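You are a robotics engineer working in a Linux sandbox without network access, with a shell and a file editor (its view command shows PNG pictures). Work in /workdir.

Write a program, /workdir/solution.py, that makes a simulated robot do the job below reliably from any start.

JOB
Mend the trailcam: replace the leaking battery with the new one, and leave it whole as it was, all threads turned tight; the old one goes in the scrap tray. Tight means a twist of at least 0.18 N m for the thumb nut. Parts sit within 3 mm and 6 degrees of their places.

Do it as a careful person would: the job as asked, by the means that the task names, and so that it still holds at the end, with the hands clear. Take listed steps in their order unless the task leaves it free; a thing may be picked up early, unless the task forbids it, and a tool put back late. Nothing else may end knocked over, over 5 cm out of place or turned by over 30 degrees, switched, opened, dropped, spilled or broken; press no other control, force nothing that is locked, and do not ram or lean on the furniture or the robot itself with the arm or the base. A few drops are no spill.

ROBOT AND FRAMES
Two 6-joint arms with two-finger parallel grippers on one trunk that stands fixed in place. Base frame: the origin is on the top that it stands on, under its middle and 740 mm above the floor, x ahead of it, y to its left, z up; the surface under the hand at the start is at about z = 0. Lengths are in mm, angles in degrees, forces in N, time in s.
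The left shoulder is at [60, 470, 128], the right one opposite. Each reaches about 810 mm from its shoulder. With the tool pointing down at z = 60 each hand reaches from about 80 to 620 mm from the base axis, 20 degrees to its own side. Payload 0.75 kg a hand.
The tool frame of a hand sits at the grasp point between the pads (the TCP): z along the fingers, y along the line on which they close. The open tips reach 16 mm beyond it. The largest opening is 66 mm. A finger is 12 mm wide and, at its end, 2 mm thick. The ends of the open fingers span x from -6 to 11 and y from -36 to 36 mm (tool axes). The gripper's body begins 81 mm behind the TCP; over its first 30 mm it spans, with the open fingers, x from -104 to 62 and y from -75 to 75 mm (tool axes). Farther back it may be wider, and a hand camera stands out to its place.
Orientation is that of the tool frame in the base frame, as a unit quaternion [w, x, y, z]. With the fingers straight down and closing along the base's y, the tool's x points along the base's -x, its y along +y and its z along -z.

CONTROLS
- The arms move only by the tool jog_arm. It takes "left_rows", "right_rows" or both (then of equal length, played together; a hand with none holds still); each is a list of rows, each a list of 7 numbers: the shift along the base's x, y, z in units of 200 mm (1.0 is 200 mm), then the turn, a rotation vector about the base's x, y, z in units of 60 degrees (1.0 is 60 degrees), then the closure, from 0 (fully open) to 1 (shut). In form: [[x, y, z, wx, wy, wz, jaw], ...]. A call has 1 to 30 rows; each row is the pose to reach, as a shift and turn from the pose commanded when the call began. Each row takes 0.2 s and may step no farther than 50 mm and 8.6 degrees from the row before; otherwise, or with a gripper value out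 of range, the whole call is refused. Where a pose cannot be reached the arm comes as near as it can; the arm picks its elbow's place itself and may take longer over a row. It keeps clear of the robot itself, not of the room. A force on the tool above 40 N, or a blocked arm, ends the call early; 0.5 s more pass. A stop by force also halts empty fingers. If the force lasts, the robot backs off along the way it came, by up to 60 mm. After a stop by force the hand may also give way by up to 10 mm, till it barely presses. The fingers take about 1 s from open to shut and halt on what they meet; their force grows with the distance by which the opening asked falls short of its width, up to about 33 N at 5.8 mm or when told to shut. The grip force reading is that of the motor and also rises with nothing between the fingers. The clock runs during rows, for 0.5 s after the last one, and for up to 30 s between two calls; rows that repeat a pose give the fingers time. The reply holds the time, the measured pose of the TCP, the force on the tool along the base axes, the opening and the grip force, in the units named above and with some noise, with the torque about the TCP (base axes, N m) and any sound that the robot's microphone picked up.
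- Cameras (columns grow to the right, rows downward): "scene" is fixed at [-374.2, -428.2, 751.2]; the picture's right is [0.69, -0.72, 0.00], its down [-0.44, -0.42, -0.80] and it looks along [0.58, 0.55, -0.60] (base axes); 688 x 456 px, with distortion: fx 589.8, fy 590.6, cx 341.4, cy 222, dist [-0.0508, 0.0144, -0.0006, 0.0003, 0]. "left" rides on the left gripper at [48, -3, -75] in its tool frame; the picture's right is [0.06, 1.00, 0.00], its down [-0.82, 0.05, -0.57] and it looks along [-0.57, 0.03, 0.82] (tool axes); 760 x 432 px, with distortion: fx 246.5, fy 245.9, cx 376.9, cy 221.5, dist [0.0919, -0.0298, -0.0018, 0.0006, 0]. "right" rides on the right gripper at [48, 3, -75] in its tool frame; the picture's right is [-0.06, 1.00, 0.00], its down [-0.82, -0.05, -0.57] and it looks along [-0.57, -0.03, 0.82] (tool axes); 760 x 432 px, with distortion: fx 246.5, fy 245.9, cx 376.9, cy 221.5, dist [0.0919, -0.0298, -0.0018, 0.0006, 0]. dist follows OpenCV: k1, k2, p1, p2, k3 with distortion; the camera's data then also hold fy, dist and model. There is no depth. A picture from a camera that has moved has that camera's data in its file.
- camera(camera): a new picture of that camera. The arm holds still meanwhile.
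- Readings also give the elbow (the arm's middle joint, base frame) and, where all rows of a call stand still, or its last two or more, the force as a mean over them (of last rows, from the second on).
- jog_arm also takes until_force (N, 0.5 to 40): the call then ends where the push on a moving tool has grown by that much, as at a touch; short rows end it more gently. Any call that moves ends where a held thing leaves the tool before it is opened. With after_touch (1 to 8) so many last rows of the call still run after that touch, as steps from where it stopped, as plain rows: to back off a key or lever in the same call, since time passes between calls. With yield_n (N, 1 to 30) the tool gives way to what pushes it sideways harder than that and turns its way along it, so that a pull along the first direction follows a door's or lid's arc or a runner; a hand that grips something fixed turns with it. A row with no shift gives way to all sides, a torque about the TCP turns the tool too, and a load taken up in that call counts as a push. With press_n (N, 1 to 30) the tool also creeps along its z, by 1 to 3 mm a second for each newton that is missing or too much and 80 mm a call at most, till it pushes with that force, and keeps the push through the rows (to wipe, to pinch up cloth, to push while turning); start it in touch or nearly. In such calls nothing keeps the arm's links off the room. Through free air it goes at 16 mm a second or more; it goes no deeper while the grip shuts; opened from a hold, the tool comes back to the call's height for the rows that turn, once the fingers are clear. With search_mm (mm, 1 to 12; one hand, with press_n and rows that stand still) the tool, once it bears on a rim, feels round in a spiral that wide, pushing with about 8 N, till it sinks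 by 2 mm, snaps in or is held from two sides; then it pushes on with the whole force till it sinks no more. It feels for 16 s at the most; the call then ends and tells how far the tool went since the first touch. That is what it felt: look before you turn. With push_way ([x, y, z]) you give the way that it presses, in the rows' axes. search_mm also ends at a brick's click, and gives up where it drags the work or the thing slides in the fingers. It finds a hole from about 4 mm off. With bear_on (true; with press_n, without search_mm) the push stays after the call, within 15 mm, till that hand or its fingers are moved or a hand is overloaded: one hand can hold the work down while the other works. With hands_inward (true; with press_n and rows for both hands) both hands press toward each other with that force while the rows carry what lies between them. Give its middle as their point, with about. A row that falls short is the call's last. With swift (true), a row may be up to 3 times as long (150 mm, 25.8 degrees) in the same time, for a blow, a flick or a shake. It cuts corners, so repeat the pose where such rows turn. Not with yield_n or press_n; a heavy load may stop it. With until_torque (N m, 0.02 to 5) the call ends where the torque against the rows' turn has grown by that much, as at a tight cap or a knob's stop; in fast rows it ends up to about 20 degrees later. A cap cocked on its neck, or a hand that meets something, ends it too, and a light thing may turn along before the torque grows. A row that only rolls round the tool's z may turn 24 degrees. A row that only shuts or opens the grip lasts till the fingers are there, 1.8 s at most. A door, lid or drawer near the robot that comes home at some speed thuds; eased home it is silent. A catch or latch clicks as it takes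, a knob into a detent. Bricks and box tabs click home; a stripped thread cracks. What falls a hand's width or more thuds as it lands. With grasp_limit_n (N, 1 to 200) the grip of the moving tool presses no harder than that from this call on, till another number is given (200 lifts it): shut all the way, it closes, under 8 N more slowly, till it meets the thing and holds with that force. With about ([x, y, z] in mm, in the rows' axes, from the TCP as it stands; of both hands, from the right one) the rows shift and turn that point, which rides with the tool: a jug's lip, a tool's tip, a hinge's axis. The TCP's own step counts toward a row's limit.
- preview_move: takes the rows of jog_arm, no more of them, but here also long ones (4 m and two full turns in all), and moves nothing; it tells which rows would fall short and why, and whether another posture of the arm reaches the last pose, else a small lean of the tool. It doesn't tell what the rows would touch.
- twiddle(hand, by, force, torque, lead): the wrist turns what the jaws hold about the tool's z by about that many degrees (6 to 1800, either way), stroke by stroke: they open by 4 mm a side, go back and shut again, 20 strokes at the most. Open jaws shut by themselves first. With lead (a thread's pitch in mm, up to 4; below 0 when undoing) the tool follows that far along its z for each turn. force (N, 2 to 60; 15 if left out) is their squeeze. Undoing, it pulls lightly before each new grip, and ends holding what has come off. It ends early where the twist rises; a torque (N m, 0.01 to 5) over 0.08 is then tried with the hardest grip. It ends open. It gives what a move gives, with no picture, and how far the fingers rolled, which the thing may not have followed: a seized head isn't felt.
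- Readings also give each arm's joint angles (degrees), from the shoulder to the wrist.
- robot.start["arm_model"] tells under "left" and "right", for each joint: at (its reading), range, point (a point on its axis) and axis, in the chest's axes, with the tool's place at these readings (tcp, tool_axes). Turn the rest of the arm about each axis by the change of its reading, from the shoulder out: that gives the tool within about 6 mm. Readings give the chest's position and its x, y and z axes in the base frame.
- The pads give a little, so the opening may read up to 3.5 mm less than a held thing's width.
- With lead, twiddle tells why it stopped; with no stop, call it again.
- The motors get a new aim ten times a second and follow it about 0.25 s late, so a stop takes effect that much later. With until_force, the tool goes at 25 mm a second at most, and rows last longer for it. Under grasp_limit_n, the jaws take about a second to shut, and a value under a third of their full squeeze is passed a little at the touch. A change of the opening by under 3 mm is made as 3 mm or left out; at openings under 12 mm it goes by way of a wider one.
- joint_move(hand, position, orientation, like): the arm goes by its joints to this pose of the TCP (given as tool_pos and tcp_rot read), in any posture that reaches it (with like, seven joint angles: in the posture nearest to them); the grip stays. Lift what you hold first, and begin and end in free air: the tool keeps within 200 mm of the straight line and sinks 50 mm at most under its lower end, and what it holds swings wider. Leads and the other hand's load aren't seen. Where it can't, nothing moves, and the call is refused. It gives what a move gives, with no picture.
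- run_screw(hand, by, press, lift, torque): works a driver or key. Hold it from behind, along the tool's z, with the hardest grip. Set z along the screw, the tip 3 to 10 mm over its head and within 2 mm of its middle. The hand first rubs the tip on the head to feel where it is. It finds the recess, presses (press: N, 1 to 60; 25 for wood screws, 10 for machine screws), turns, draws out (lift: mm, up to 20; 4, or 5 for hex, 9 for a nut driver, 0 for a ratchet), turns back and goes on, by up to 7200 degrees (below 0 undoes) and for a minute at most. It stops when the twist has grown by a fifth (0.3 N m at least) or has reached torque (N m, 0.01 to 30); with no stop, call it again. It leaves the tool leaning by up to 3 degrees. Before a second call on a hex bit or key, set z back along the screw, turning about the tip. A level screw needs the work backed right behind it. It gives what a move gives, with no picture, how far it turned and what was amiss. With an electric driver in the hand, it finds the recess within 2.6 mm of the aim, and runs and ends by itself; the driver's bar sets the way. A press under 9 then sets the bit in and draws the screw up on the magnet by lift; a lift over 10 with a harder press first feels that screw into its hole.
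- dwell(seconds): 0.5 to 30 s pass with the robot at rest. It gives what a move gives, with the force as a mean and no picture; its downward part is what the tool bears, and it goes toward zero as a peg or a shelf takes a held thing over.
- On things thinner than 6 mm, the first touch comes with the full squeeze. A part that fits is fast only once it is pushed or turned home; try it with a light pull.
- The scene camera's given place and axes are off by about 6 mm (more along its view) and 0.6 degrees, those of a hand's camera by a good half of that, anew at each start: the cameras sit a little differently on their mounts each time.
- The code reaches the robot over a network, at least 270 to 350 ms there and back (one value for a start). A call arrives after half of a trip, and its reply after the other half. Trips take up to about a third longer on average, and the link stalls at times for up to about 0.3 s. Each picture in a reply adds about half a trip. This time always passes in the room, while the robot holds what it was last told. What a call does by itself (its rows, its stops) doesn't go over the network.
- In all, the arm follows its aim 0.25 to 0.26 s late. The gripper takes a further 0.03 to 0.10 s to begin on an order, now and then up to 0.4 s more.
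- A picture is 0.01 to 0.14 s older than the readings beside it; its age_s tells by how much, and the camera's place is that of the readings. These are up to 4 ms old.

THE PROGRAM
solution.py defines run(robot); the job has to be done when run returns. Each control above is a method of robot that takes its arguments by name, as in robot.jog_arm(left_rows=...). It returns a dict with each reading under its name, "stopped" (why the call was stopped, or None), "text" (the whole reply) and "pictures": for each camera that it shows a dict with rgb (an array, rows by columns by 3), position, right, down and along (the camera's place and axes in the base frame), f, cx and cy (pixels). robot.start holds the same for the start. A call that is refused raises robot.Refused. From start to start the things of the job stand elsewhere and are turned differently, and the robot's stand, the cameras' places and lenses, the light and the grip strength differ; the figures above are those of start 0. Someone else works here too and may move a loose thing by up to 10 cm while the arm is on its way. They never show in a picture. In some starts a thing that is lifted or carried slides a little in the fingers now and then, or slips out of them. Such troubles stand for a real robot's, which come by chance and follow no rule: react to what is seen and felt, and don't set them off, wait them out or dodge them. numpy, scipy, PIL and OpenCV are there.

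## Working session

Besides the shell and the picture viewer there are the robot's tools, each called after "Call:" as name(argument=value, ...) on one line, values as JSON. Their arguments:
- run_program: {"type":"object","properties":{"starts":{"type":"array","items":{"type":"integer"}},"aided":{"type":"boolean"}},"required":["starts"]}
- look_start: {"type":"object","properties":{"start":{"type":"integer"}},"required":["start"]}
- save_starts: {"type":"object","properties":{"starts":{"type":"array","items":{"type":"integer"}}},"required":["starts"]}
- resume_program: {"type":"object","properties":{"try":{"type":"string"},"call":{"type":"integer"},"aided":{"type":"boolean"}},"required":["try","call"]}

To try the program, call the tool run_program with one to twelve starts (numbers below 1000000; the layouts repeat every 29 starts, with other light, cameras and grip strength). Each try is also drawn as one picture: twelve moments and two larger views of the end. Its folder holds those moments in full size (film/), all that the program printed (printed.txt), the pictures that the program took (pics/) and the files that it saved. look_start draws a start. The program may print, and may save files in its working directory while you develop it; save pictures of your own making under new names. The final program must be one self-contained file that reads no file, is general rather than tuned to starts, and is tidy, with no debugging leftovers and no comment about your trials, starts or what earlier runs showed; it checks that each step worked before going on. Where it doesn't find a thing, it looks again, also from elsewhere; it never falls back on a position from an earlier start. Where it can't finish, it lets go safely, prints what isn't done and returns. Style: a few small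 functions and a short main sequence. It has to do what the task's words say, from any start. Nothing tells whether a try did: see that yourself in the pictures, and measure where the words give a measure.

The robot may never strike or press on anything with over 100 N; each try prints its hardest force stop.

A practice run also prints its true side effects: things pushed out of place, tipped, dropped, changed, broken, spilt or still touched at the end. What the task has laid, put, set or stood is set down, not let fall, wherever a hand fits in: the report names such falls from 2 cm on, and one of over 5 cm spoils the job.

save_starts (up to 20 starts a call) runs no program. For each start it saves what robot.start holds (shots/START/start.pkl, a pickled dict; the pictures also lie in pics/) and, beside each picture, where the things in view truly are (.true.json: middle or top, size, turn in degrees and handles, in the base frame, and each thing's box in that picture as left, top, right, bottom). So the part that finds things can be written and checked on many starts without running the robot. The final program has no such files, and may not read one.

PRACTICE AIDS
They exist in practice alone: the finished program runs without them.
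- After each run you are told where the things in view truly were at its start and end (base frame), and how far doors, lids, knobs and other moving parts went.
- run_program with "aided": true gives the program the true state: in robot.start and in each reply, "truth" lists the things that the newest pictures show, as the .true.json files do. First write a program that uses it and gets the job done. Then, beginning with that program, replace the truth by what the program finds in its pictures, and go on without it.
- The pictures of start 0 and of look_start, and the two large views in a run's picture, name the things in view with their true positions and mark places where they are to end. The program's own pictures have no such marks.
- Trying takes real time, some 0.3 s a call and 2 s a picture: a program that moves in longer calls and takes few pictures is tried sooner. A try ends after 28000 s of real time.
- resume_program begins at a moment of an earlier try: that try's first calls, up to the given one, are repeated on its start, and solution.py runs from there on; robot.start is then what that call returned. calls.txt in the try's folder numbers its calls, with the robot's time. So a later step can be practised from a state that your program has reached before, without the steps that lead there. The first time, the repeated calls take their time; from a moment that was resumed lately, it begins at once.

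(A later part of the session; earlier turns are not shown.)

View /workdir/pics/a.png

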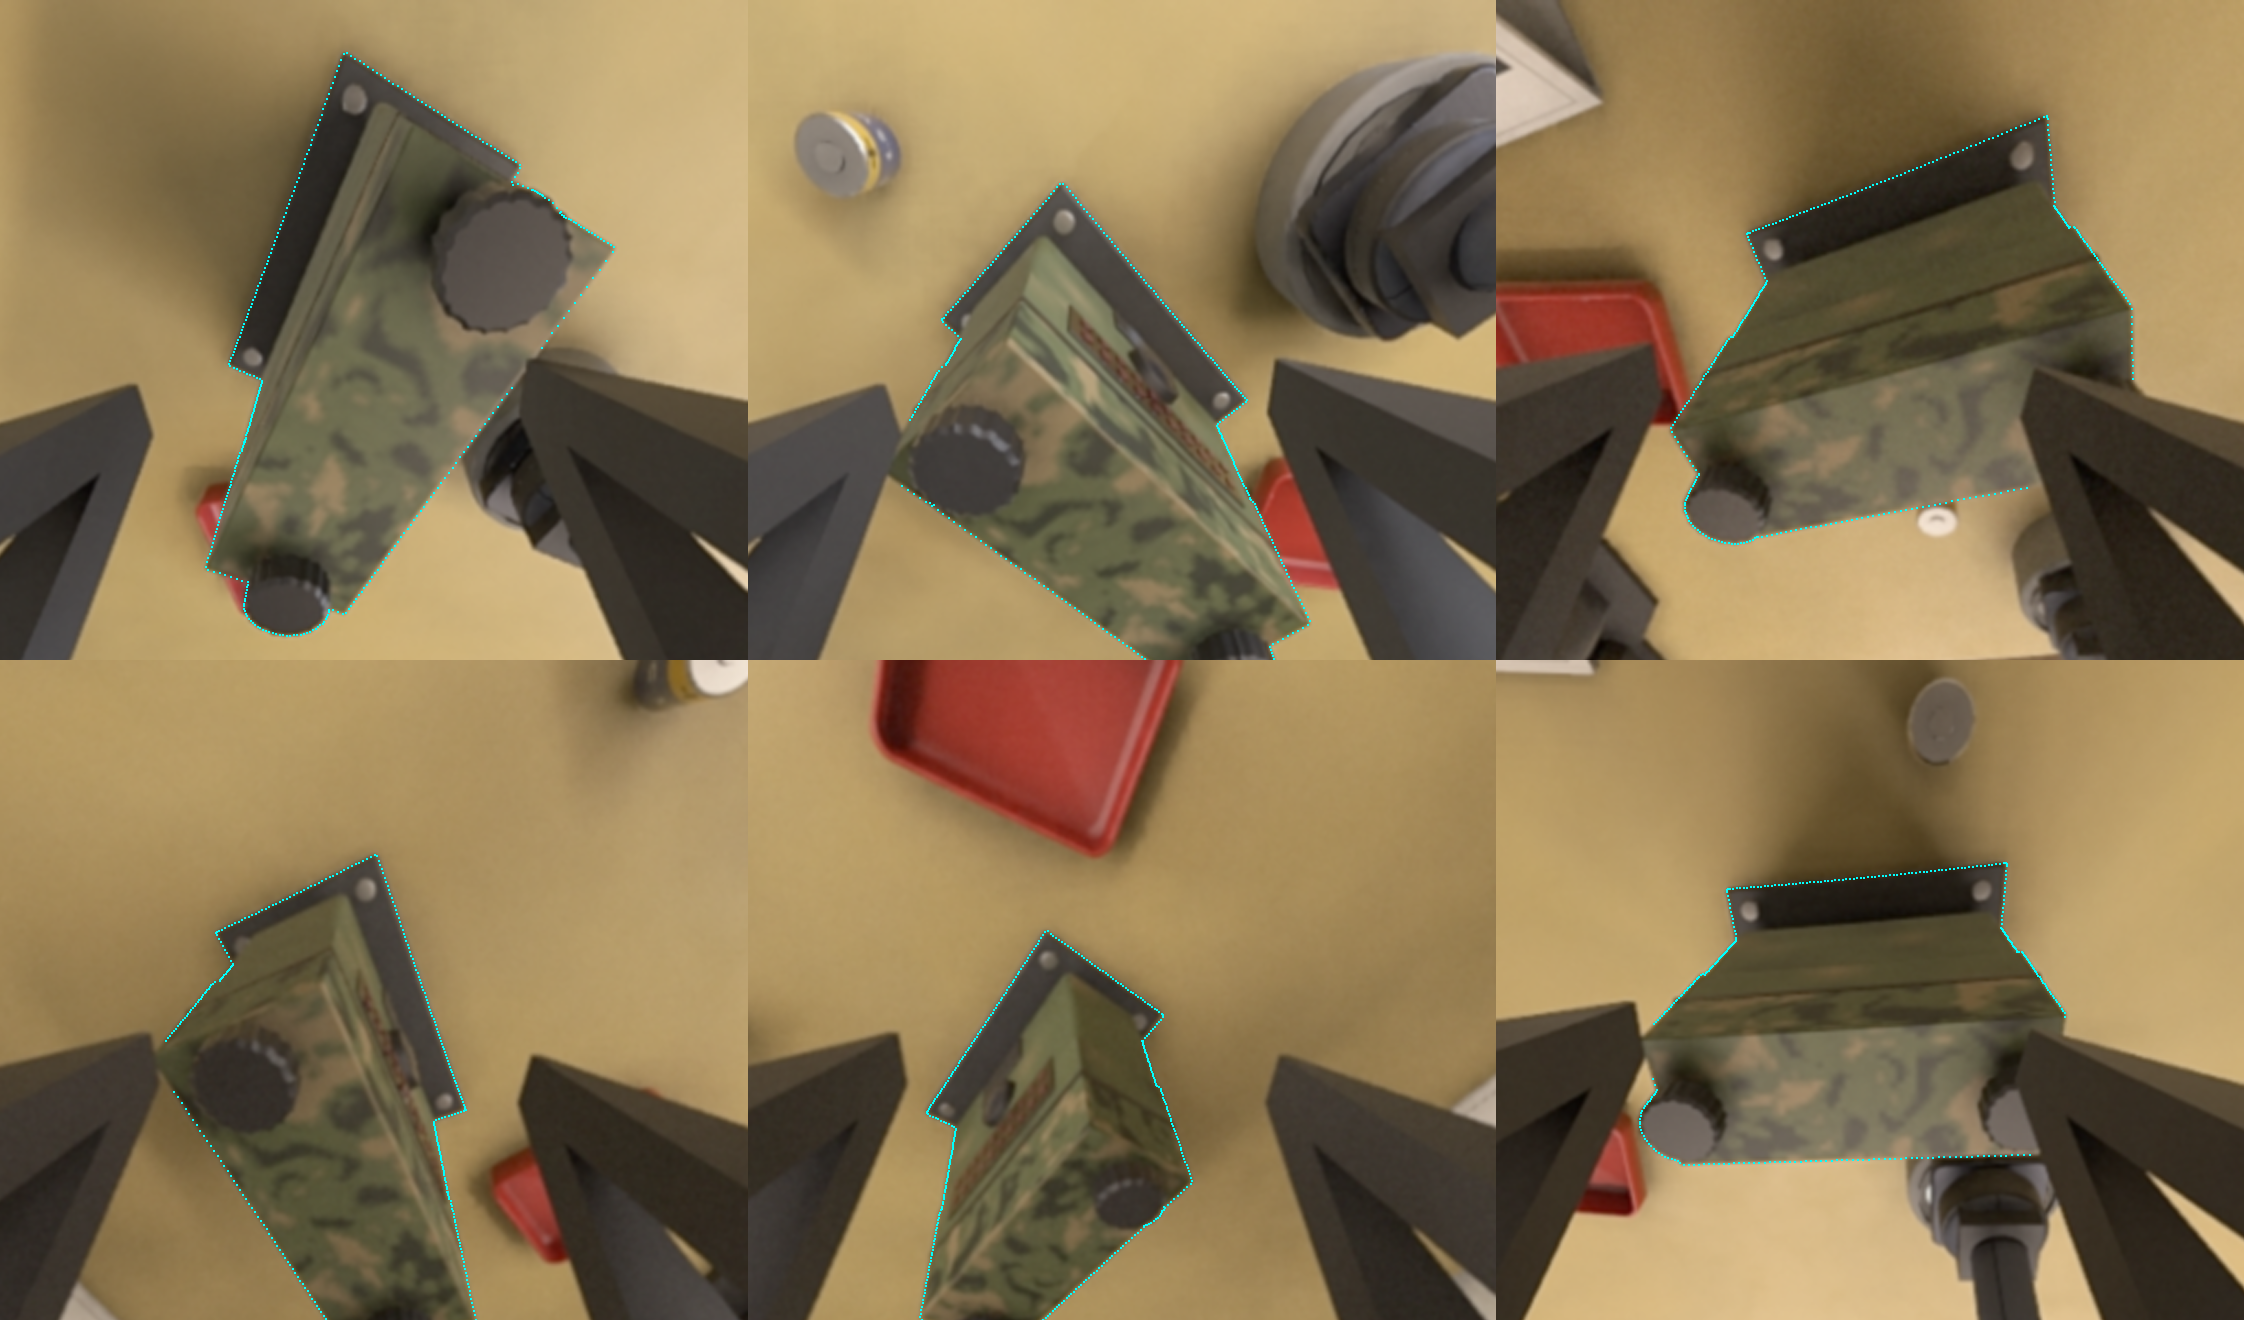

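```bash
cd /workdir && ls -la . dev dev/src runs && cat dev/src/a_geom.py dev/src/b_vision.py
```

```text
.:
total 36
drwxr-xr-x  7 agent agent 4096 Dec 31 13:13 .
drwxr-xr-x 22 root  root  4096 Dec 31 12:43 ..
drwxr-xr-x  3 agent agent 4096 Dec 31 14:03 dev
drwxr-xr-x  2 agent agent 4096 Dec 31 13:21 pics
drwxr-xr-x 12 agent agent 4096 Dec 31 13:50 runs
drwxr-xr-x 31 agent agent 4096 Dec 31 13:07 shots
-rw-r--r--  1 agent agent 6858 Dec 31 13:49 solution.py
drwxr-xr-x  3 agent agent 4096 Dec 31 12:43 start0

dev:
total 100
drwxr-xr-x 3 agent agent  4096 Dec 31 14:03 .
drwxr-xr-x 7 agent agent  4096 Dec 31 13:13 ..
-rw-r--r-- 1 agent agent  1375 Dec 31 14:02 dat.py
-rw-r--r-- 1 agent agent  5183 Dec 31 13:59 fing.pkl
-rw-r--r-- 1 agent agent   901 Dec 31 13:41 kin.py
-rw-r--r-- 1 agent agent  3933 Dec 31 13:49 lib0.py
-rw-r--r-- 1 agent agent   845 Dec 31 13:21 mont.py
-rw-r--r-- 1 agent agent 23557 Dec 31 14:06 poses.pkl
drwxr-xr-x 2 agent agent  4096 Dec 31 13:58 src
-rw-r--r-- 1 agent agent   439 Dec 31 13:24 t1.py
-rw-r--r-- 1 agent agent   896 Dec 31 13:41 t2.py
-rw-r--r-- 1 agent agent  1018 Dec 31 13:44 t3.py
-rw-r--r-- 1 agent agent  1330 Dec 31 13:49 t4.py
-rw-r--r-- 1 agent agent   883 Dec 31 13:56 t5.py
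-rw-r--r-- 1 agent agent   594 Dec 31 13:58 t6.py
-rw-r--r-- 1 agent agent  2958 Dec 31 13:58 t7.py
-rw-r--r-- 1 agent agent  1594 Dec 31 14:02 t8.py
-rw-r--r-- 1 agent agent  1896 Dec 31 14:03 t9.py
-rw-r--r-- 1 agent agent  1753 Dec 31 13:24 vis0.py

dev/src:
total 20
drwxr-xr-x 2 agent agent 4096 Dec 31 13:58 .
drwxr-xr-x 3 agent agent 4096 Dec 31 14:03 ..
-rw-r--r-- 1 agent agent 1181 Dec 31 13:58 a_geom.py
-rw-r--r-- 1 agent agent 7737 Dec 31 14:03 b_vision.py

runs:
total 48
drwxr-xr-x 12 agent agent 4096 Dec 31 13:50 .
drwxr-xr-x  7 agent agent 4096 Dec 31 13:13 ..
drwxr-xr-x  3 agent agent 4096 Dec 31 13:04 002_start1
drwxr-xr-x  4 agent agent 4096 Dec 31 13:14 004_start4
drwxr-xr-x  4 agent agent 4096 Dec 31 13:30 005_start4
drwxr-xr-x  4 agent agent 4096 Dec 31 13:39 006_start4
drwxr-xr-x  4 agent agent 4096 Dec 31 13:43 007_start0
drwxr-xr-x  4 agent agent 4096 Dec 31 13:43 007_start13
drwxr-xr-x  4 agent agent 4096 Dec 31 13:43 007_start2
drwxr-xr-x  4 agent agent 4096 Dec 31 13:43 007_start5
drwxr-xr-x  4 agent agent 4096 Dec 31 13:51 008_start2
drwxr-xr-x  4 agent agent 4096 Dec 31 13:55 008_start4
import cv2
import numpy as np
from scipy.spatial import ConvexHull
from scipy.spatial.transform import Rotation

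X, Y, Z = np.eye(3)


class Failed(Exception):
    """A step that cannot be finished."""


# ---------------------------------------------------------------- frames

def frame(at=(0, 0, 0), turn=(0, 0, 0)):
    """4x4 pose from a place and a rotation vector in degrees."""
    pose = np.eye(4)
    pose[:3, :3] = cv2.Rodrigues(np.radians(np.array(turn, float)))[0]
    pose[:3, 3] = at
    return pose


def upright(x, y, z=0.0, yaw=0.0):
    return frame((x, y, z), Z * yaw)


def raised(pose, by):
    return frame(Z * by) @ pose


def inv(pose):
    return np.linalg.inv(pose)


def apply(pose, points):
    return np.asarray(points, float) @ pose[:3, :3].T + pose[:3, 3]


def turn_between(a, b):
    """Rotation vector (base axes, degrees) that takes pose a's axes to pose b's."""
    return Rotation.from_matrix(b[:3, :3] @ a[:3, :3].T).as_rotvec(degrees=True)


def heading(vector):
    return np.degrees(np.arctan2(vector[1], vector[0]))


def wrap(angle):
    return (angle + 180) % 360 - 180


def norm(vectors):
    return np.linalg.norm(vectors, axis=-1)


# ---------------------------------------------------------------- outlines in pictures

class Solid:
    """A convex piece of a thing, with sample points along its edges."""

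    def __init__(self, corners, spacing=2.0):
        self.corners = np.array(corners, float)
        hull = ConvexHull(self.corners)
        self.planes = np.unique(hull.equations.round(6), axis=0)
        samples = []
        for i, others in enumerate(hull.neighbors):
            for j in others[others > i]:
                one, two = hull.equations[[i, j], :3]
                if one @ two < 0.9999:
                    a, b = self.corners[np.intersect1d(hull.simplices[i], hull.simplices[j])]
                    count = int(np.ceil(norm(b - a) / spacing))
                    samples += [(a + (b - a) * (k + 0.5) / count, (b - a) / norm(b - a), one, two)
                                for k in range(count)]
        self.samples = np.array(samples)

    def rim(self, eye):
        """Point, tangent and outward direction of the edges that bound the solid as seen from eye."""
        facing = np.einsum('nij,nj->ni', self.samples[:, 2:], eye - self.samples[:, 0]) > 0
        point, tangent, one, two = self.samples[facing[:, 0] != facing[:, 1]].transpose(1, 0, 2)
        outward = np.cross(tangent, eye - point)
        outward *= (np.sign((outward * (one + two)).sum(1)) / (norm(outward) + 1e-9))[:, None]
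        return np.stack([point, tangent, outward], 1)

    def meets(self, points, eye):
        """Whether the line of sight through each point meets the solid."""
        height = self.planes[:, :3] @ eye + self.planes[:, 3]
        slope = (points - eye) @ self.planes[:, :3].T + 1e-9
        cross = -height / slope
        return np.where(slope < 0, cross, 0).max(1) < np.where(slope > 0, cross, np.inf).min(1)


def block(length, width, low, high):
    return Solid([(x * length / 2, y * width / 2, z) for x in (-1, 1) for y in (-1, 1) for z in (low, high)])


def drum(radius, low, high, x=0.0):
    around = np.radians(np.arange(0, 360, 10))
    return Solid([(x + radius * np.cos(a), radius * np.sin(a), z) for a in around for z in (low, high)], 1.2)


class View:
    """A picture with its lens. pose is the camera in the base frame; clear masks out the fingers."""

    CHANNELS = np.array([[0.4, 1.0, 0.0], [0.45, -1.0, 1.0], [0.15, 0.0, -1.0]], np.float32)  # light, red, yellow

    def __init__(self, picture):
        self.rgb = cv2.GaussianBlur(np.asarray(picture['rgb'], np.float32), (0, 0), 0.7)
        self.focal = np.array([picture['f'], picture.get('fy', picture['f'])])
        self.centre = np.array([picture['cx'], picture['cy']])
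        self.dist = np.array(picture.get('dist', np.zeros(5)), float)
        self.pose = np.eye(4)
        self.pose[:3] = np.transpose([picture[key] for key in ('right', 'down', 'along', 'position')])
        self.clear = np.zeros(self.rgb.shape[:2], np.uint8)
        self.clear[3:-3, 3:-3] = 1

    def pixels(self, points):
        """Pixels of points given in the camera's frame."""
        k1, k2, p1, p2, k3 = self.dist
        x, y = points[:, :2].T / np.maximum(points[:, 2], 1.0)
        r2 = np.minimum(x * x + y * y, 3.2)
        gain = 1 + r2 * (k1 + r2 * (k2 + r2 * k3))
        bent = np.c_[x * gain + 2 * p1 * x * y + p2 * (r2 + 2 * x * x),
                     y * gain + 2 * p2 * x * y + p1 * (r2 + 2 * y * y)]
        return np.clip(bent * self.focal + self.centre, -2e4, 2e4)

    def outline(self, solids, to_camera):
        """Samples of a thing's silhouette, where this picture should show it."""
        eye = inv(to_camera)[:3, 3]
        edges = np.concatenate([solid.rim(eye) for solid in solids])
        edges = edges[sample(self.clear, self.pixels(apply(to_camera, edges[:, 0]))) > 0]
        for solid in solids:
            edges = edges[~solid.meets(edges[:, 0] + 0.5 * edges[:, 2], eye)]
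        return edges

    def trace(self, edges, to_camera):
        """Edge samples in the picture: pixel, unit tangent, outward unit normal, and pixels per mm of edge."""
        at = self.pixels(apply(to_camera, edges[:, 0]))
        along, outward = (self.pixels(apply(to_camera, edges[:, 0] + edges[:, k])) - at for k in (1, 2))
        size = norm(along) + 1e-9
        along /= size[:, None]
        across = along[:, ::-1] * (1, -1)
        return at, along, across * np.sign((across * outward).sum(1, keepdims=True)), size

    def match(self, edges, to_camera, span):
        """For each edge sample: the best edge pixel within span across it, its normal, strength and size."""
        at, along, across, size = self.trace(edges, to_camera)
        steps = np.arange(-span - 1.5, span + 1.6, 0.5)
        line = at[:, None] + steps[:, None] * across[:, None]
        tone = sum(sample(self.rgb, line + k * along[:, None]) for k in (-1.5, 0, 1.5)) @ self.CHANNELS / 3
        change = tone[:, 4:] - tone[:, :-4]
        slope, free = norm(change), sample(self.clear, line) > 0
        before, here, after = slope[:, :-2], slope[:, 1:-1], slope[:, 2:]
        peak = (here >= before) & (here > after) & free[:, :-6] & free[:, 6:]
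        onto_table = np.where(change[:, 1:-1, 2] > 0, 1, 0.25)
        contrast = peak * here * onto_table / (tone[..., 0].mean(1, keepdims=True) + 20)
        best = np.arange(len(at)), (contrast * np.exp(-(steps[3:-3] / span) ** 2)).argmax(1)
        refine = (after - before)[best] / np.maximum(2 * here - before - after, 1e-3)[best] / 4
        offset = steps[3:-3][best[1]] + np.clip(refine, -0.25, 0.25)
        strength = np.clip((contrast[best] - 0.04) / 0.12, 0, 1)
        return at + offset[:, None] * across, across, strength, np.minimum(size, 1.5)


def sample(image, pixels):
    """Image values at pixels (any leading shape); zero outside."""
    flat = np.asarray(pixels, np.float32).reshape(-1, 2)
    padded = np.resize(flat, (len(flat) // 1000 + 1, 1000, 2))
    values = cv2.remap(image, padded, None, cv2.INTER_LINEAR).reshape(-1, *image.shape[2:])
    return values[:len(flat)].reshape(pixels.shape[:-1] + image.shape[2:])


def fit(views, outline, to_camera, spread, spans=(12, 8, 5, 3, 2, 2), start=None):
    """Finds the parameters x that lay an outline on the pictures' edges.

    to_camera(x, view) is the thing's pose in a camera, outline(view, pose) its edge samples and spread the
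    expected size of each parameter. Returns x and the share of the outline that lies on an edge.
    """
    spread = np.array(spread, float)
    x = np.zeros(len(spread)) if start is None else np.array(start, float)
    for span in spans:
        rows = []
        for view in views:
            pose = to_camera(x, view)
            edges = outline(view, pose)
            if len(edges):
                found, across, strength, size = view.match(edges, pose, span)
                misses = [((view.pixels(apply(to_camera(x + nudge, view), edges[:, 0])) - found) * across).sum(1)
                          for nudge in np.vstack([0 * x, np.eye(len(x)) * 0.01])]
                rows.append(np.c_[misses[0], strength, size, (np.transpose(misses[1:]) - misses[0][:, None]) / 0.01])
        if sum(map(len, rows)) < 15:
            return x, 0.0
        rows = np.vstack(rows)
        (miss, strength, size), slopes = rows[:, :3].T, rows[:, 3:]
        step = 0 * x
        for cut in np.linspace(1.5, 0.6, 6) * span:
            weight = 0.3 * strength * size * np.clip(1 - ((miss + slopes @ step) / cut) ** 2, 0, 1) ** 2
            step = -np.linalg.solve(slopes.T * weight @ slopes + np.diag(spread ** -2),
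                                    slopes.T @ (weight * miss) + x / spread ** 2)
        x = x + step
    return x, np.average((abs(miss + slopes @ step) < 1.0) & (strength > 0.2), weights=size)
```

```bash
cd /workdir && cat dev/lib0.py dev/kin.py dev/dat.py dev/t8.py; cat solution.py
```

```text
import numpy as np, pickle, cv2
from scipy.spatial.transform import Rotation as Rot

def quat_R(q): return Rot.from_quat([q[1],q[2],q[3],q[0]]).as_matrix()
def down(yaw, pitch=0.0):
    """tool down; tool x points along heading `yaw`; pitch about tool y"""
    a=np.radians(yaw); x=np.array([np.cos(a),np.sin(a),0]); z=np.array([0,0,-1.]); y=np.cross(z,x)
    return np.c_[x,y,z]@Rot.from_euler('y',pitch,degrees=True).as_matrix()
LOG=[]
class Arm:
    def __init__(s,robot,side):
        s.robot=robot; s.side=side; s.last=robot.start
        s.cp=s.p.copy(); s.cR=s.R.copy(); s.jaw=0.0
    @property
    def p(s): return np.array(s.last[s.side+'_tool_pos'],float)
    @property
    def R(s): return quat_R(s.last[s.side+'_tcp_rot'])
    def g(s,k): return s.last[s.side+'_'+k]
    def note(s,tag,r):
        s.last=r
        e=Rot.from_matrix(s.R@s.cR.T).as_rotvec(degrees=True)
        print(f"{tag} t={r['time']} p={s.p} dp={np.round(s.p-s.cp,1)} dR={np.round(e,1)} F={s.g('contact_force')} T={s.g('ft_torque')} gap={s.g('finger_gap')} gf={s.g('grip_force')} stop={r['stopped']} pics={list(r.get('pictures',{}))}")
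        LOG.append((tag,{k:v for k,v in r.items()},s.cp.copy(),s.cR.copy()))
    def go(s,p=None,R=None,jaw=None,step=30,hold=0,tag='go',**kw):
        p=s.cp if p is None else np.array(p,float); R=s.cR if R is None else R
        jaw=s.jaw if jaw is None else jaw
        d=p-s.cp; w=Rot.from_matrix(R@s.cR.T).as_rotvec(degrees=True)
        n=int(max(1,np.ceil(np.linalg.norm(d)/step),np.ceil(np.linalg.norm(w)/7.5)))
        n=min(n,30-hold)
        rows=[[*(d*k/n/200),*(w*k/n/60),jaw] for k in list(range(1,n+1))+[n]*hold]
        r=s.robot.jog_arm(**{s.side+'_rows':[[float(v) for v in x] for x in rows]},**kw)
        s.cp=p.copy(); s.cR=R.copy(); s.jaw=jaw
        s.note(tag,r); return r
    def look(s,cam=None):
        r=s.robot.camera(camera=cam or s.side)
        LOG.append(('look',r,s.cp.copy(),s.cR.copy()))
        return r
def dump(): pickle.dump(LOG,open('log.pkl','wb'))
def settle(a,p,R=None,tol=0.7,n=8,tag='settle'):
    p=np.array(p,float); R=a.want if R is None else R; a.want=R
    for i in range(n):
        e=p-a.p; w=Rot.from_matrix(R@a.R.T)
        if np.abs(e).max()<tol and w.magnitude()<np.radians(.5): break
        a.go(a.cp+e,w.as_matrix()@a.cR,tag=tag,step=15 if np.linalg.norm(e)<60 else 35)
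def call(a,name,**kw):
    r=getattr(a.robot,name)(**kw); a.note(name,r)
    print('   ',{k:v for k,v in r.items() if not k.startswith(('left_','right_','chest')) and k not in('text','pictures','truth','time')})
    return r
def truth(r):
    for t in r.get('truth',[]): print('    T',t)
def roll(a,deg,dz=0.0,tag='roll',per=20,**kw):
    """roll about commanded tool z"""
    n=int(np.ceil(abs(deg)/per)); z=a.cR[:,2]
    rows=[[0,0,dz*k/n/200,*(z*deg*k/n/60),a.jaw] for k in range(1,n+1)]
    r=a.robot.jog_arm(**{a.side+'_rows':[[float(v) for v in x] for x in rows]},**kw)
    a.cp=a.cp+[0,0,dz]; a.cR=Rot.from_rotvec(z*np.radians(deg)).as_matrix()@a.cR
    a.note(tag+' j7=%.0f'%r[a.side+'_joint angles'][6],r); return r
def tr(r,*names):
    for t in r.get('truth',[]):
        if not names or any(n in t['name'] for n in names): print('    T',t['name'],t.get('centre',t.get('top')),t.get('size'),t.get('yaw'),t.get('tilt'),t.get('foot_top_z'))
def undo(a):
    for i in range(14):
        a.go(jaw=0.42,hold=0,tag='open')
        roll(a,a.g('joint angles')[6]+150)
        a.go(jaw=1,hold=0,tag='shut',grasp_limit_n=200)
        r=roll(a,-300)
        a.go(a.cp+[0,0,1.0]);
        z0=a.p[2]
        r=a.go(a.cp+[0,0,14],step=4,tag='pull'); tr(r,'nut')
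        if a.p[2]-z0>5: return
        a.go(a.cp-[0,0,14],step=7)
import builtins
_OUT=[]
def print(*a): _OUT.append(' '.join(map(str,a)))
def dump():
    pickle.dump([(t,{k:v for k,v in r.items() if k!='pictures' or t=='look'},a,b) for t,r,a,b in LOG],open('log.pkl','wb')); open('out.txt','w').write('\n'.join(_OUT)+'\n')
import numpy as np
from scipy.spatial.transform import Rotation as Rot
UP,BEND,FORE,HAND=305.85,np.arctan2(59.55,300),300.0,199.7
def Rz(a): c,s=np.cos(a),np.sin(a); return np.array([[c,-s,0],[s,c,0],[0,0,1]])
def Ry(a): c,s=np.cos(a),np.sin(a); return np.array([[c,0,s],[0,1,0],[-s,0,c]])
def fk(q,sh):
    H=Rz(q[0]); F=H@Ry(q[1]+q[2]); R=F@Rz(q[3])@Ry(q[4])@Rz(q[5])
    return sh+UP*(H@Ry(q[1]+BEND))[:,2]+FORE*F[:,2]+HAND*R[:,2],R
def ik(p,R,sh):
    w=p-HAND*R[:,2]-sh; h=np.arctan2(w[1],w[0]); d=np.linalg.norm(w)
    lean=np.arctan2(np.hypot(w[0],w[1]),w[2])
    a=np.arccos(np.clip((UP**2+d*d-FORE**2)/(2*UP*d),-1,1)); b=np.arccos(np.clip((FORE**2+d*d-UP**2)/(2*FORE*d),-1,1))
    M=(Rz(h)@Ry(lean+b)).T@R
    return np.array([h,lean-a-BEND,a+b+BEND,np.arctan2(M[1,2],M[0,2]),np.arccos(M[2,2]),np.arctan2(M[2,1],-M[2,0])])
SH={'left':np.array([60.,470,128]),'right':np.array([60.,-470,128])}
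import pickle
from lib0 import quat_R
np.set_printoptions(precision=2,suppress=True,linewidth=200)
def tool(d,side):
    T=np.eye(4); T[:3,:3]=quat_R(d[side+'_tcp_rot']); T[:3,3]=d[side+'_tool_pos']; return T
def looks(run,side):
    out=[]; last=None; hist=[]
    for tag,r,cp,cR in pickle.load(open(f'/workdir/runs/{run}/log.pkl','rb')):
        if tag!='look': last=r; hist.append(tool(r,side))
        elif side in r['pictures']:
            v=View(r['pictures'][side]); v.raw=r['pictures'][side]['rgb']; v.read=tool(last,side); v.gap=last[side+'_finger_gap']; v.truth=r.get('truth'); v.side=side; v.hist=list(hist); v.reply=last; out.append(v)
    return out
from PIL import Image
def overlay(v,edges,T,s=2,crop=None,im=None,col=(0,255,255)):
    if im is None: im=cv2.resize(((np.clip(v.rgb,0,255)/255)**.7*255).astype(np.uint8),None,fx=s,fy=s,interpolation=cv2.INTER_CUBIC)
    for u in (v.pixels(apply(T,edges[:,0]))+.5)*s-.5:
        u=np.round(u).astype(int)
        if 0<=u[0]<im.shape[1] and 0<=u[1]<im.shape[0]: im[u[1]:u[1]+2,u[0]:u[0]+2]=col
    return im if crop is None else im[int(crop[1]*s):int(crop[3]*s),int(crop[0]*s):int(crop[2]*s)]
def sheet(ims,cols,name='a'):
    ims=list(ims)
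    while len(ims)%cols: ims.append(ims[0]*0)
    Image.fromarray(np.vstack([np.hstack(ims[i:i+cols]) for i in range(0,len(ims),cols)])).save(f'/workdir/pics/{name}.png')
exec(open('src/a_geom.py').read()+open('src/b_vision.py').read()+open('dat.py').read())
import itertools
MOUNT={'left':frame((47.9,-2.9,-73.6),(-28.07,-26.43,83.65)),'right':frame((48.1,2.9,-74.8),(-26.86,-28.54,90.21))}
F,X0=pickle.load(open('fing.pkl','rb'))
def mask(v,M):
    for s in(-1,1):
        a,b,_,c,_,d=v.pixels(apply(inv(M),(F+[0,v.gap/2,0])*[1,s,1]))
        poly=np.array([b+(a-b)*6,b,c,c+(d-c)*4]).round().astype(np.int32)
        cv2.fillPoly(v.clear,[poly],0); cv2.polylines(v.clear,[poly],True,0,7)
def model(d): return [block(d[0],d[1],0,d[2]),block(d[3],d[4],d[2],d[5]),block(136,52,d[5],165),drum(d[6],d[7],d[8],56),drum(d[6],d[7],d[8],-56)]
if __name__=='__main__':
  D=np.array([156,86,5,132,52,95,13,170,182.5]); S=model(D); ALL=[]
  for s,side,C in((0,'right',(140,-30)),(2,'left',(240,70)),(5,'left',(290,120)),(13,'left',(140,70))):
    x=X0[(s,side)]; M=MOUNT[side]@frame(x[:3],x[3:]); W=upright(*C,0,90); V=looks(f'007_start{s}',side)
    for v in V: mask(v,M); v.M=M; v.W=W; v.s=s
    tc=lambda x,v: inv(frame(x[:3])@v.read@frame(turn=x[3:])@M)@W
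    ol=lambda v,p:v.outline(S,p)
    x0,sc=max((fit(V[17:23],ol,tc,[5]*3+[3]*3,start=[0,0,0,a,b,c],spans=(16,12,8,5,3)) for a,b,c in itertools.product((-2,2),repeat=3)),key=lambda r:r[1])
    print(s,x0,sc)
    for v in V:
        v.x,v.sc=fit([v],ol,tc,[5]*3+[3]*3,start=x0,spans=(16,12,8,5,3,2,2)); v.T=tc(v.x,v)
    print(np.array([v.sc for v in V])); ALL+=V
  sheet([overlay(v,v.outline(S,v.T),v.T,1.5,(180,0,600,330)) for v in ALL[2::15]],3)
  pickle.dump([(v.s,v.T,v.sc) for v in ALL],open('poses.pkl','wb'))
import numpy as np, pickle, cv2
from scipy.spatial.transform import Rotation as Rot

def quat_R(q): return Rot.from_quat([q[1],q[2],q[3],q[0]]).as_matrix()
def down(yaw, pitch=0.0):
    """tool down; tool x points along heading `yaw`; pitch about tool y"""
    a=np.radians(yaw); x=np.array([np.cos(a),np.sin(a),0]); z=np.array([0,0,-1.]); y=np.cross(z,x)
    return np.c_[x,y,z]@Rot.from_euler('y',pitch,degrees=True).as_matrix()
LOG=[]
class Arm:
    def __init__(s,robot,side):
        s.robot=robot; s.side=side; s.last=robot.start
        s.cp=s.p.copy(); s.cR=s.R.copy(); s.jaw=0.0
    @property
    def p(s): return np.array(s.last[s.side+'_tool_pos'],float)
    @property
    def R(s): return quat_R(s.last[s.side+'_tcp_rot'])
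    def g(s,k): return s.last[s.side+'_'+k]
    def note(s,tag,r):
        s.last=r
        e=Rot.from_matrix(s.R@s.cR.T).as_rotvec(degrees=True)
        print(f"{tag} t={r['time']} p={s.p} dp={np.round(s.p-s.cp,1)} dR={np.round(e,1)} F={s.g('contact_force')} T={s.g('ft_torque')} gap={s.g('finger_gap')} gf={s.g('grip_force')} stop={r['stopped']} pics={list(r.get('pictures',{}))}")
        LOG.append((tag,{k:v for k,v in r.items()},s.cp.copy(),s.cR.copy()))
    def go(s,p=None,R=None,jaw=None,step=30,hold=0,tag='go',**kw):
        p=s.cp if p is None else np.array(p,float); R=s.cR if R is None else R
        jaw=s.jaw if jaw is None else jaw
        d=p-s.cp; w=Rot.from_matrix(R@s.cR.T).as_rotvec(degrees=True)
        n=int(max(1,np.ceil(np.linalg.norm(d)/step),np.ceil(np.linalg.norm(w)/7.5)))
        n=min(n,30-hold)
        rows=[[*(d*k/n/200),*(w*k/n/60),jaw] for k in list(range(1,n+1))+[n]*hold]
        r=s.robot.jog_arm(**{s.side+'_rows':[[float(v) for v in x] for x in rows]},**kw)
        s.cp=p.copy(); s.cR=R.copy(); s.jaw=jaw
        s.note(tag,r); return r
    def look(s,cam=None):
        r=s.robot.camera(camera=cam or s.side)
        LOG.append(('look',r,s.cp.copy(),s.cR.copy()))
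        return r
def dump(): pickle.dump(LOG,open('log.pkl','wb'))
def settle(a,p,R=None,tol=0.7,n=8,tag='settle'):
    p=np.array(p,float); R=a.want if R is None else R; a.want=R
    for i in range(n):
        e=p-a.p; w=Rot.from_matrix(R@a.R.T)
        if np.abs(e).max()<tol and w.magnitude()<np.radians(.5): break
        a.go(a.cp+e,w.as_matrix()@a.cR,tag=tag,step=15 if np.linalg.norm(e)<60 else 35)
def call(a,name,**kw):
    r=getattr(a.robot,name)(**kw); a.note(name,r)
    print('   ',{k:v for k,v in r.items() if not k.startswith(('left_','right_','chest')) and k not in('text','pictures','truth','time')})
    return r
def truth(r):
    for t in r.get('truth',[]): print('    T',t)
def roll(a,deg,dz=0.0,tag='roll',per=20,**kw):
    """roll about commanded tool z"""
    n=int(np.ceil(abs(deg)/per)); z=a.cR[:,2]
    rows=[[0,0,dz*k/n/200,*(z*deg*k/n/60),a.jaw] for k in range(1,n+1)]
    r=a.robot.jog_arm(**{a.side+'_rows':[[float(v) for v in x] for x in rows]},**kw)
    a.cp=a.cp+[0,0,dz]; a.cR=Rot.from_rotvec(z*np.radians(deg)).as_matrix()@a.cR
    a.note(tag+' j7=%.0f'%r[a.side+'_joint angles'][6],r); return r
def tr(r,*names):
    for t in r.get('truth',[]):
        if not names or any(n in t['name'] for n in names): print('    T',t['name'],t.get('centre',t.get('top')),t.get('size'),t.get('yaw'),t.get('tilt'),t.get('foot_top_z'))
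def undo(a):
    for i in range(14):
        a.go(jaw=0.42,hold=0,tag='open')
        roll(a,a.g('joint angles')[6]+150)
        a.go(jaw=1,hold=0,tag='shut',grasp_limit_n=200)
        r=roll(a,-300)
        a.go(a.cp+[0,0,1.0]);
        z0=a.p[2]
        r=a.go(a.cp+[0,0,14],step=4,tag='pull'); tr(r,'nut')
        if a.p[2]-z0>5: return
        a.go(a.cp-[0,0,14],step=7)
import builtins
_OUT=[]
def print(*a): _OUT.append(' '.join(map(str,a)))
def dump():
    pickle.dump([(t,{k:v for k,v in r.items() if k!='pictures' or t=='look'},a,b) for t,r,a,b in LOG],open('log.pkl','wb')); open('out.txt','w').write('\n'.join(_OUT)+'\n')
import numpy as np
from scipy.spatial.transform import Rotation as Rot
UP,BEND,FORE,HAND=305.85,np.arctan2(59.55,300),300.0,199.7
def Rz(a): c,s=np.cos(a),np.sin(a); return np.array([[c,-s,0],[s,c,0],[0,0,1]])
def Ry(a): c,s=np.cos(a),np.sin(a); return np.array([[c,0,s],[0,1,0],[-s,0,c]])
def fk(q,sh):
    H=Rz(q[0]); F=H@Ry(q[1]+q[2]); R=F@Rz(q[3])@Ry(q[4])@Rz(q[5])
    return sh+UP*(H@Ry(q[1]+BEND))[:,2]+FORE*F[:,2]+HAND*R[:,2],R
def ik(p,R,sh):
    w=p-HAND*R[:,2]-sh; h=np.arctan2(w[1],w[0]); d=np.linalg.norm(w)
    lean=np.arctan2(np.hypot(w[0],w[1]),w[2])
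    a=np.arccos(np.clip((UP**2+d*d-FORE**2)/(2*UP*d),-1,1)); b=np.arccos(np.clip((FORE**2+d*d-UP**2)/(2*FORE*d),-1,1))
    M=(Rz(h)@Ry(lean+b)).T@R
    return np.array([h,lean-a-BEND,a+b+BEND,np.arctan2(M[1,2],M[0,2]),np.arccos(M[2,2]),np.arctan2(M[2,1],-M[2,0])])
SH={'left':np.array([60.,470,128]),'right':np.array([60.,-470,128])}
def ident(a):
    a.go([240,170,300],down(90),hold=2)
    for i in range(6): a.go(tag='hold')
    for i in range(20): a.go(a.cp+[.3,0,0],tag='x.3')
    for i in range(10): a.go(a.cp+[3,0,0],tag='x3')
    for i in range(10): a.go(a.cp+[-3,0,0],step=.6,tag='x-3slow')
    for i in range(10): a.go(a.cp+[0,0,-3],tag='z-3')
    for i in range(15): a.go(a.cp+[0,0,-.3],tag='z-.3')
    for i in range(8): a.go(a.cp+[0,0,-3],step=.6,tag='z-3slow')
    for i in range(8): a.go(a.cp+[0,0,3],hold=4,tag='z3hold')
    for i in range(8): a.go(a.cp+[0,0,20*(-1)**i],step=10,tag='z20')
def unscrew(a,y):
    settle(a,[241,y,215],down(90),n=3)
    a.go(jaw=0.35)
    settle(a,[241,y,195],n=2);
    settle(a,[241,y,185],n=3)
    for i in range(8):
        a.go(jaw=0.42,hold=0,tag='open')
        roll(a,a.g('joint angles')[6]+150)
        a.go(jaw=1,hold=0,tag='shut',grasp_limit_n=200)
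        r=roll(a,-300,1.0); tr(r,'nut')
    a.go(a.cp+[0,0,40],step=6); roll(a,a.g('joint angles')[6]+28); tr(a.look())
def put(a,x,y,z,jaw):
    a.go([x,y,260],down(90)); settle(a,[x,y,z+25],down(90),n=3); a.look()
    for i in range(6): tr(a.go(a.cp+[0,0,-5.5],step=3,tag='down'),'xx')
    a.look(); a.go(jaw=jaw); a.look(); a.go(a.cp+[0,0,50],step=10); tr(a.look()); a.go(jaw=0); a.go([x,y,260]); a.look()
def views(a):
    for p,yaw in (([240,170,240],90),([240,126,200],90),([240,80,200],90),([200,70,215],180),([170,120,215],140),([290,120,215],40)):
        a.go(p,down(yaw)); r=a.look()
    tr(r); a.go([240,130,240],down(90)); a.look('scene')
def run(robot):
    a=Arm(robot,'left')
    try:
        if a.p[0]<300: return ident(a)
        a.go([240,170,300],down(90),hold=2)
        unscrew(a,129); put(a,190,260,18,.35)
        unscrew(a,17); put(a,230,300,18,.35)
        views(a)
        settle(a,[241,73,200],down(90),n=3); settle(a,[241,73,160],n=3); a.look(); a.go(jaw=1); a.look()
        for i in range(5): a.go(a.cp+[0,0,14],step=4); tr(a.look(),'cover','bar')
        put(a,355,110,36,0)
        views(a)
    finally:
        dump()
```

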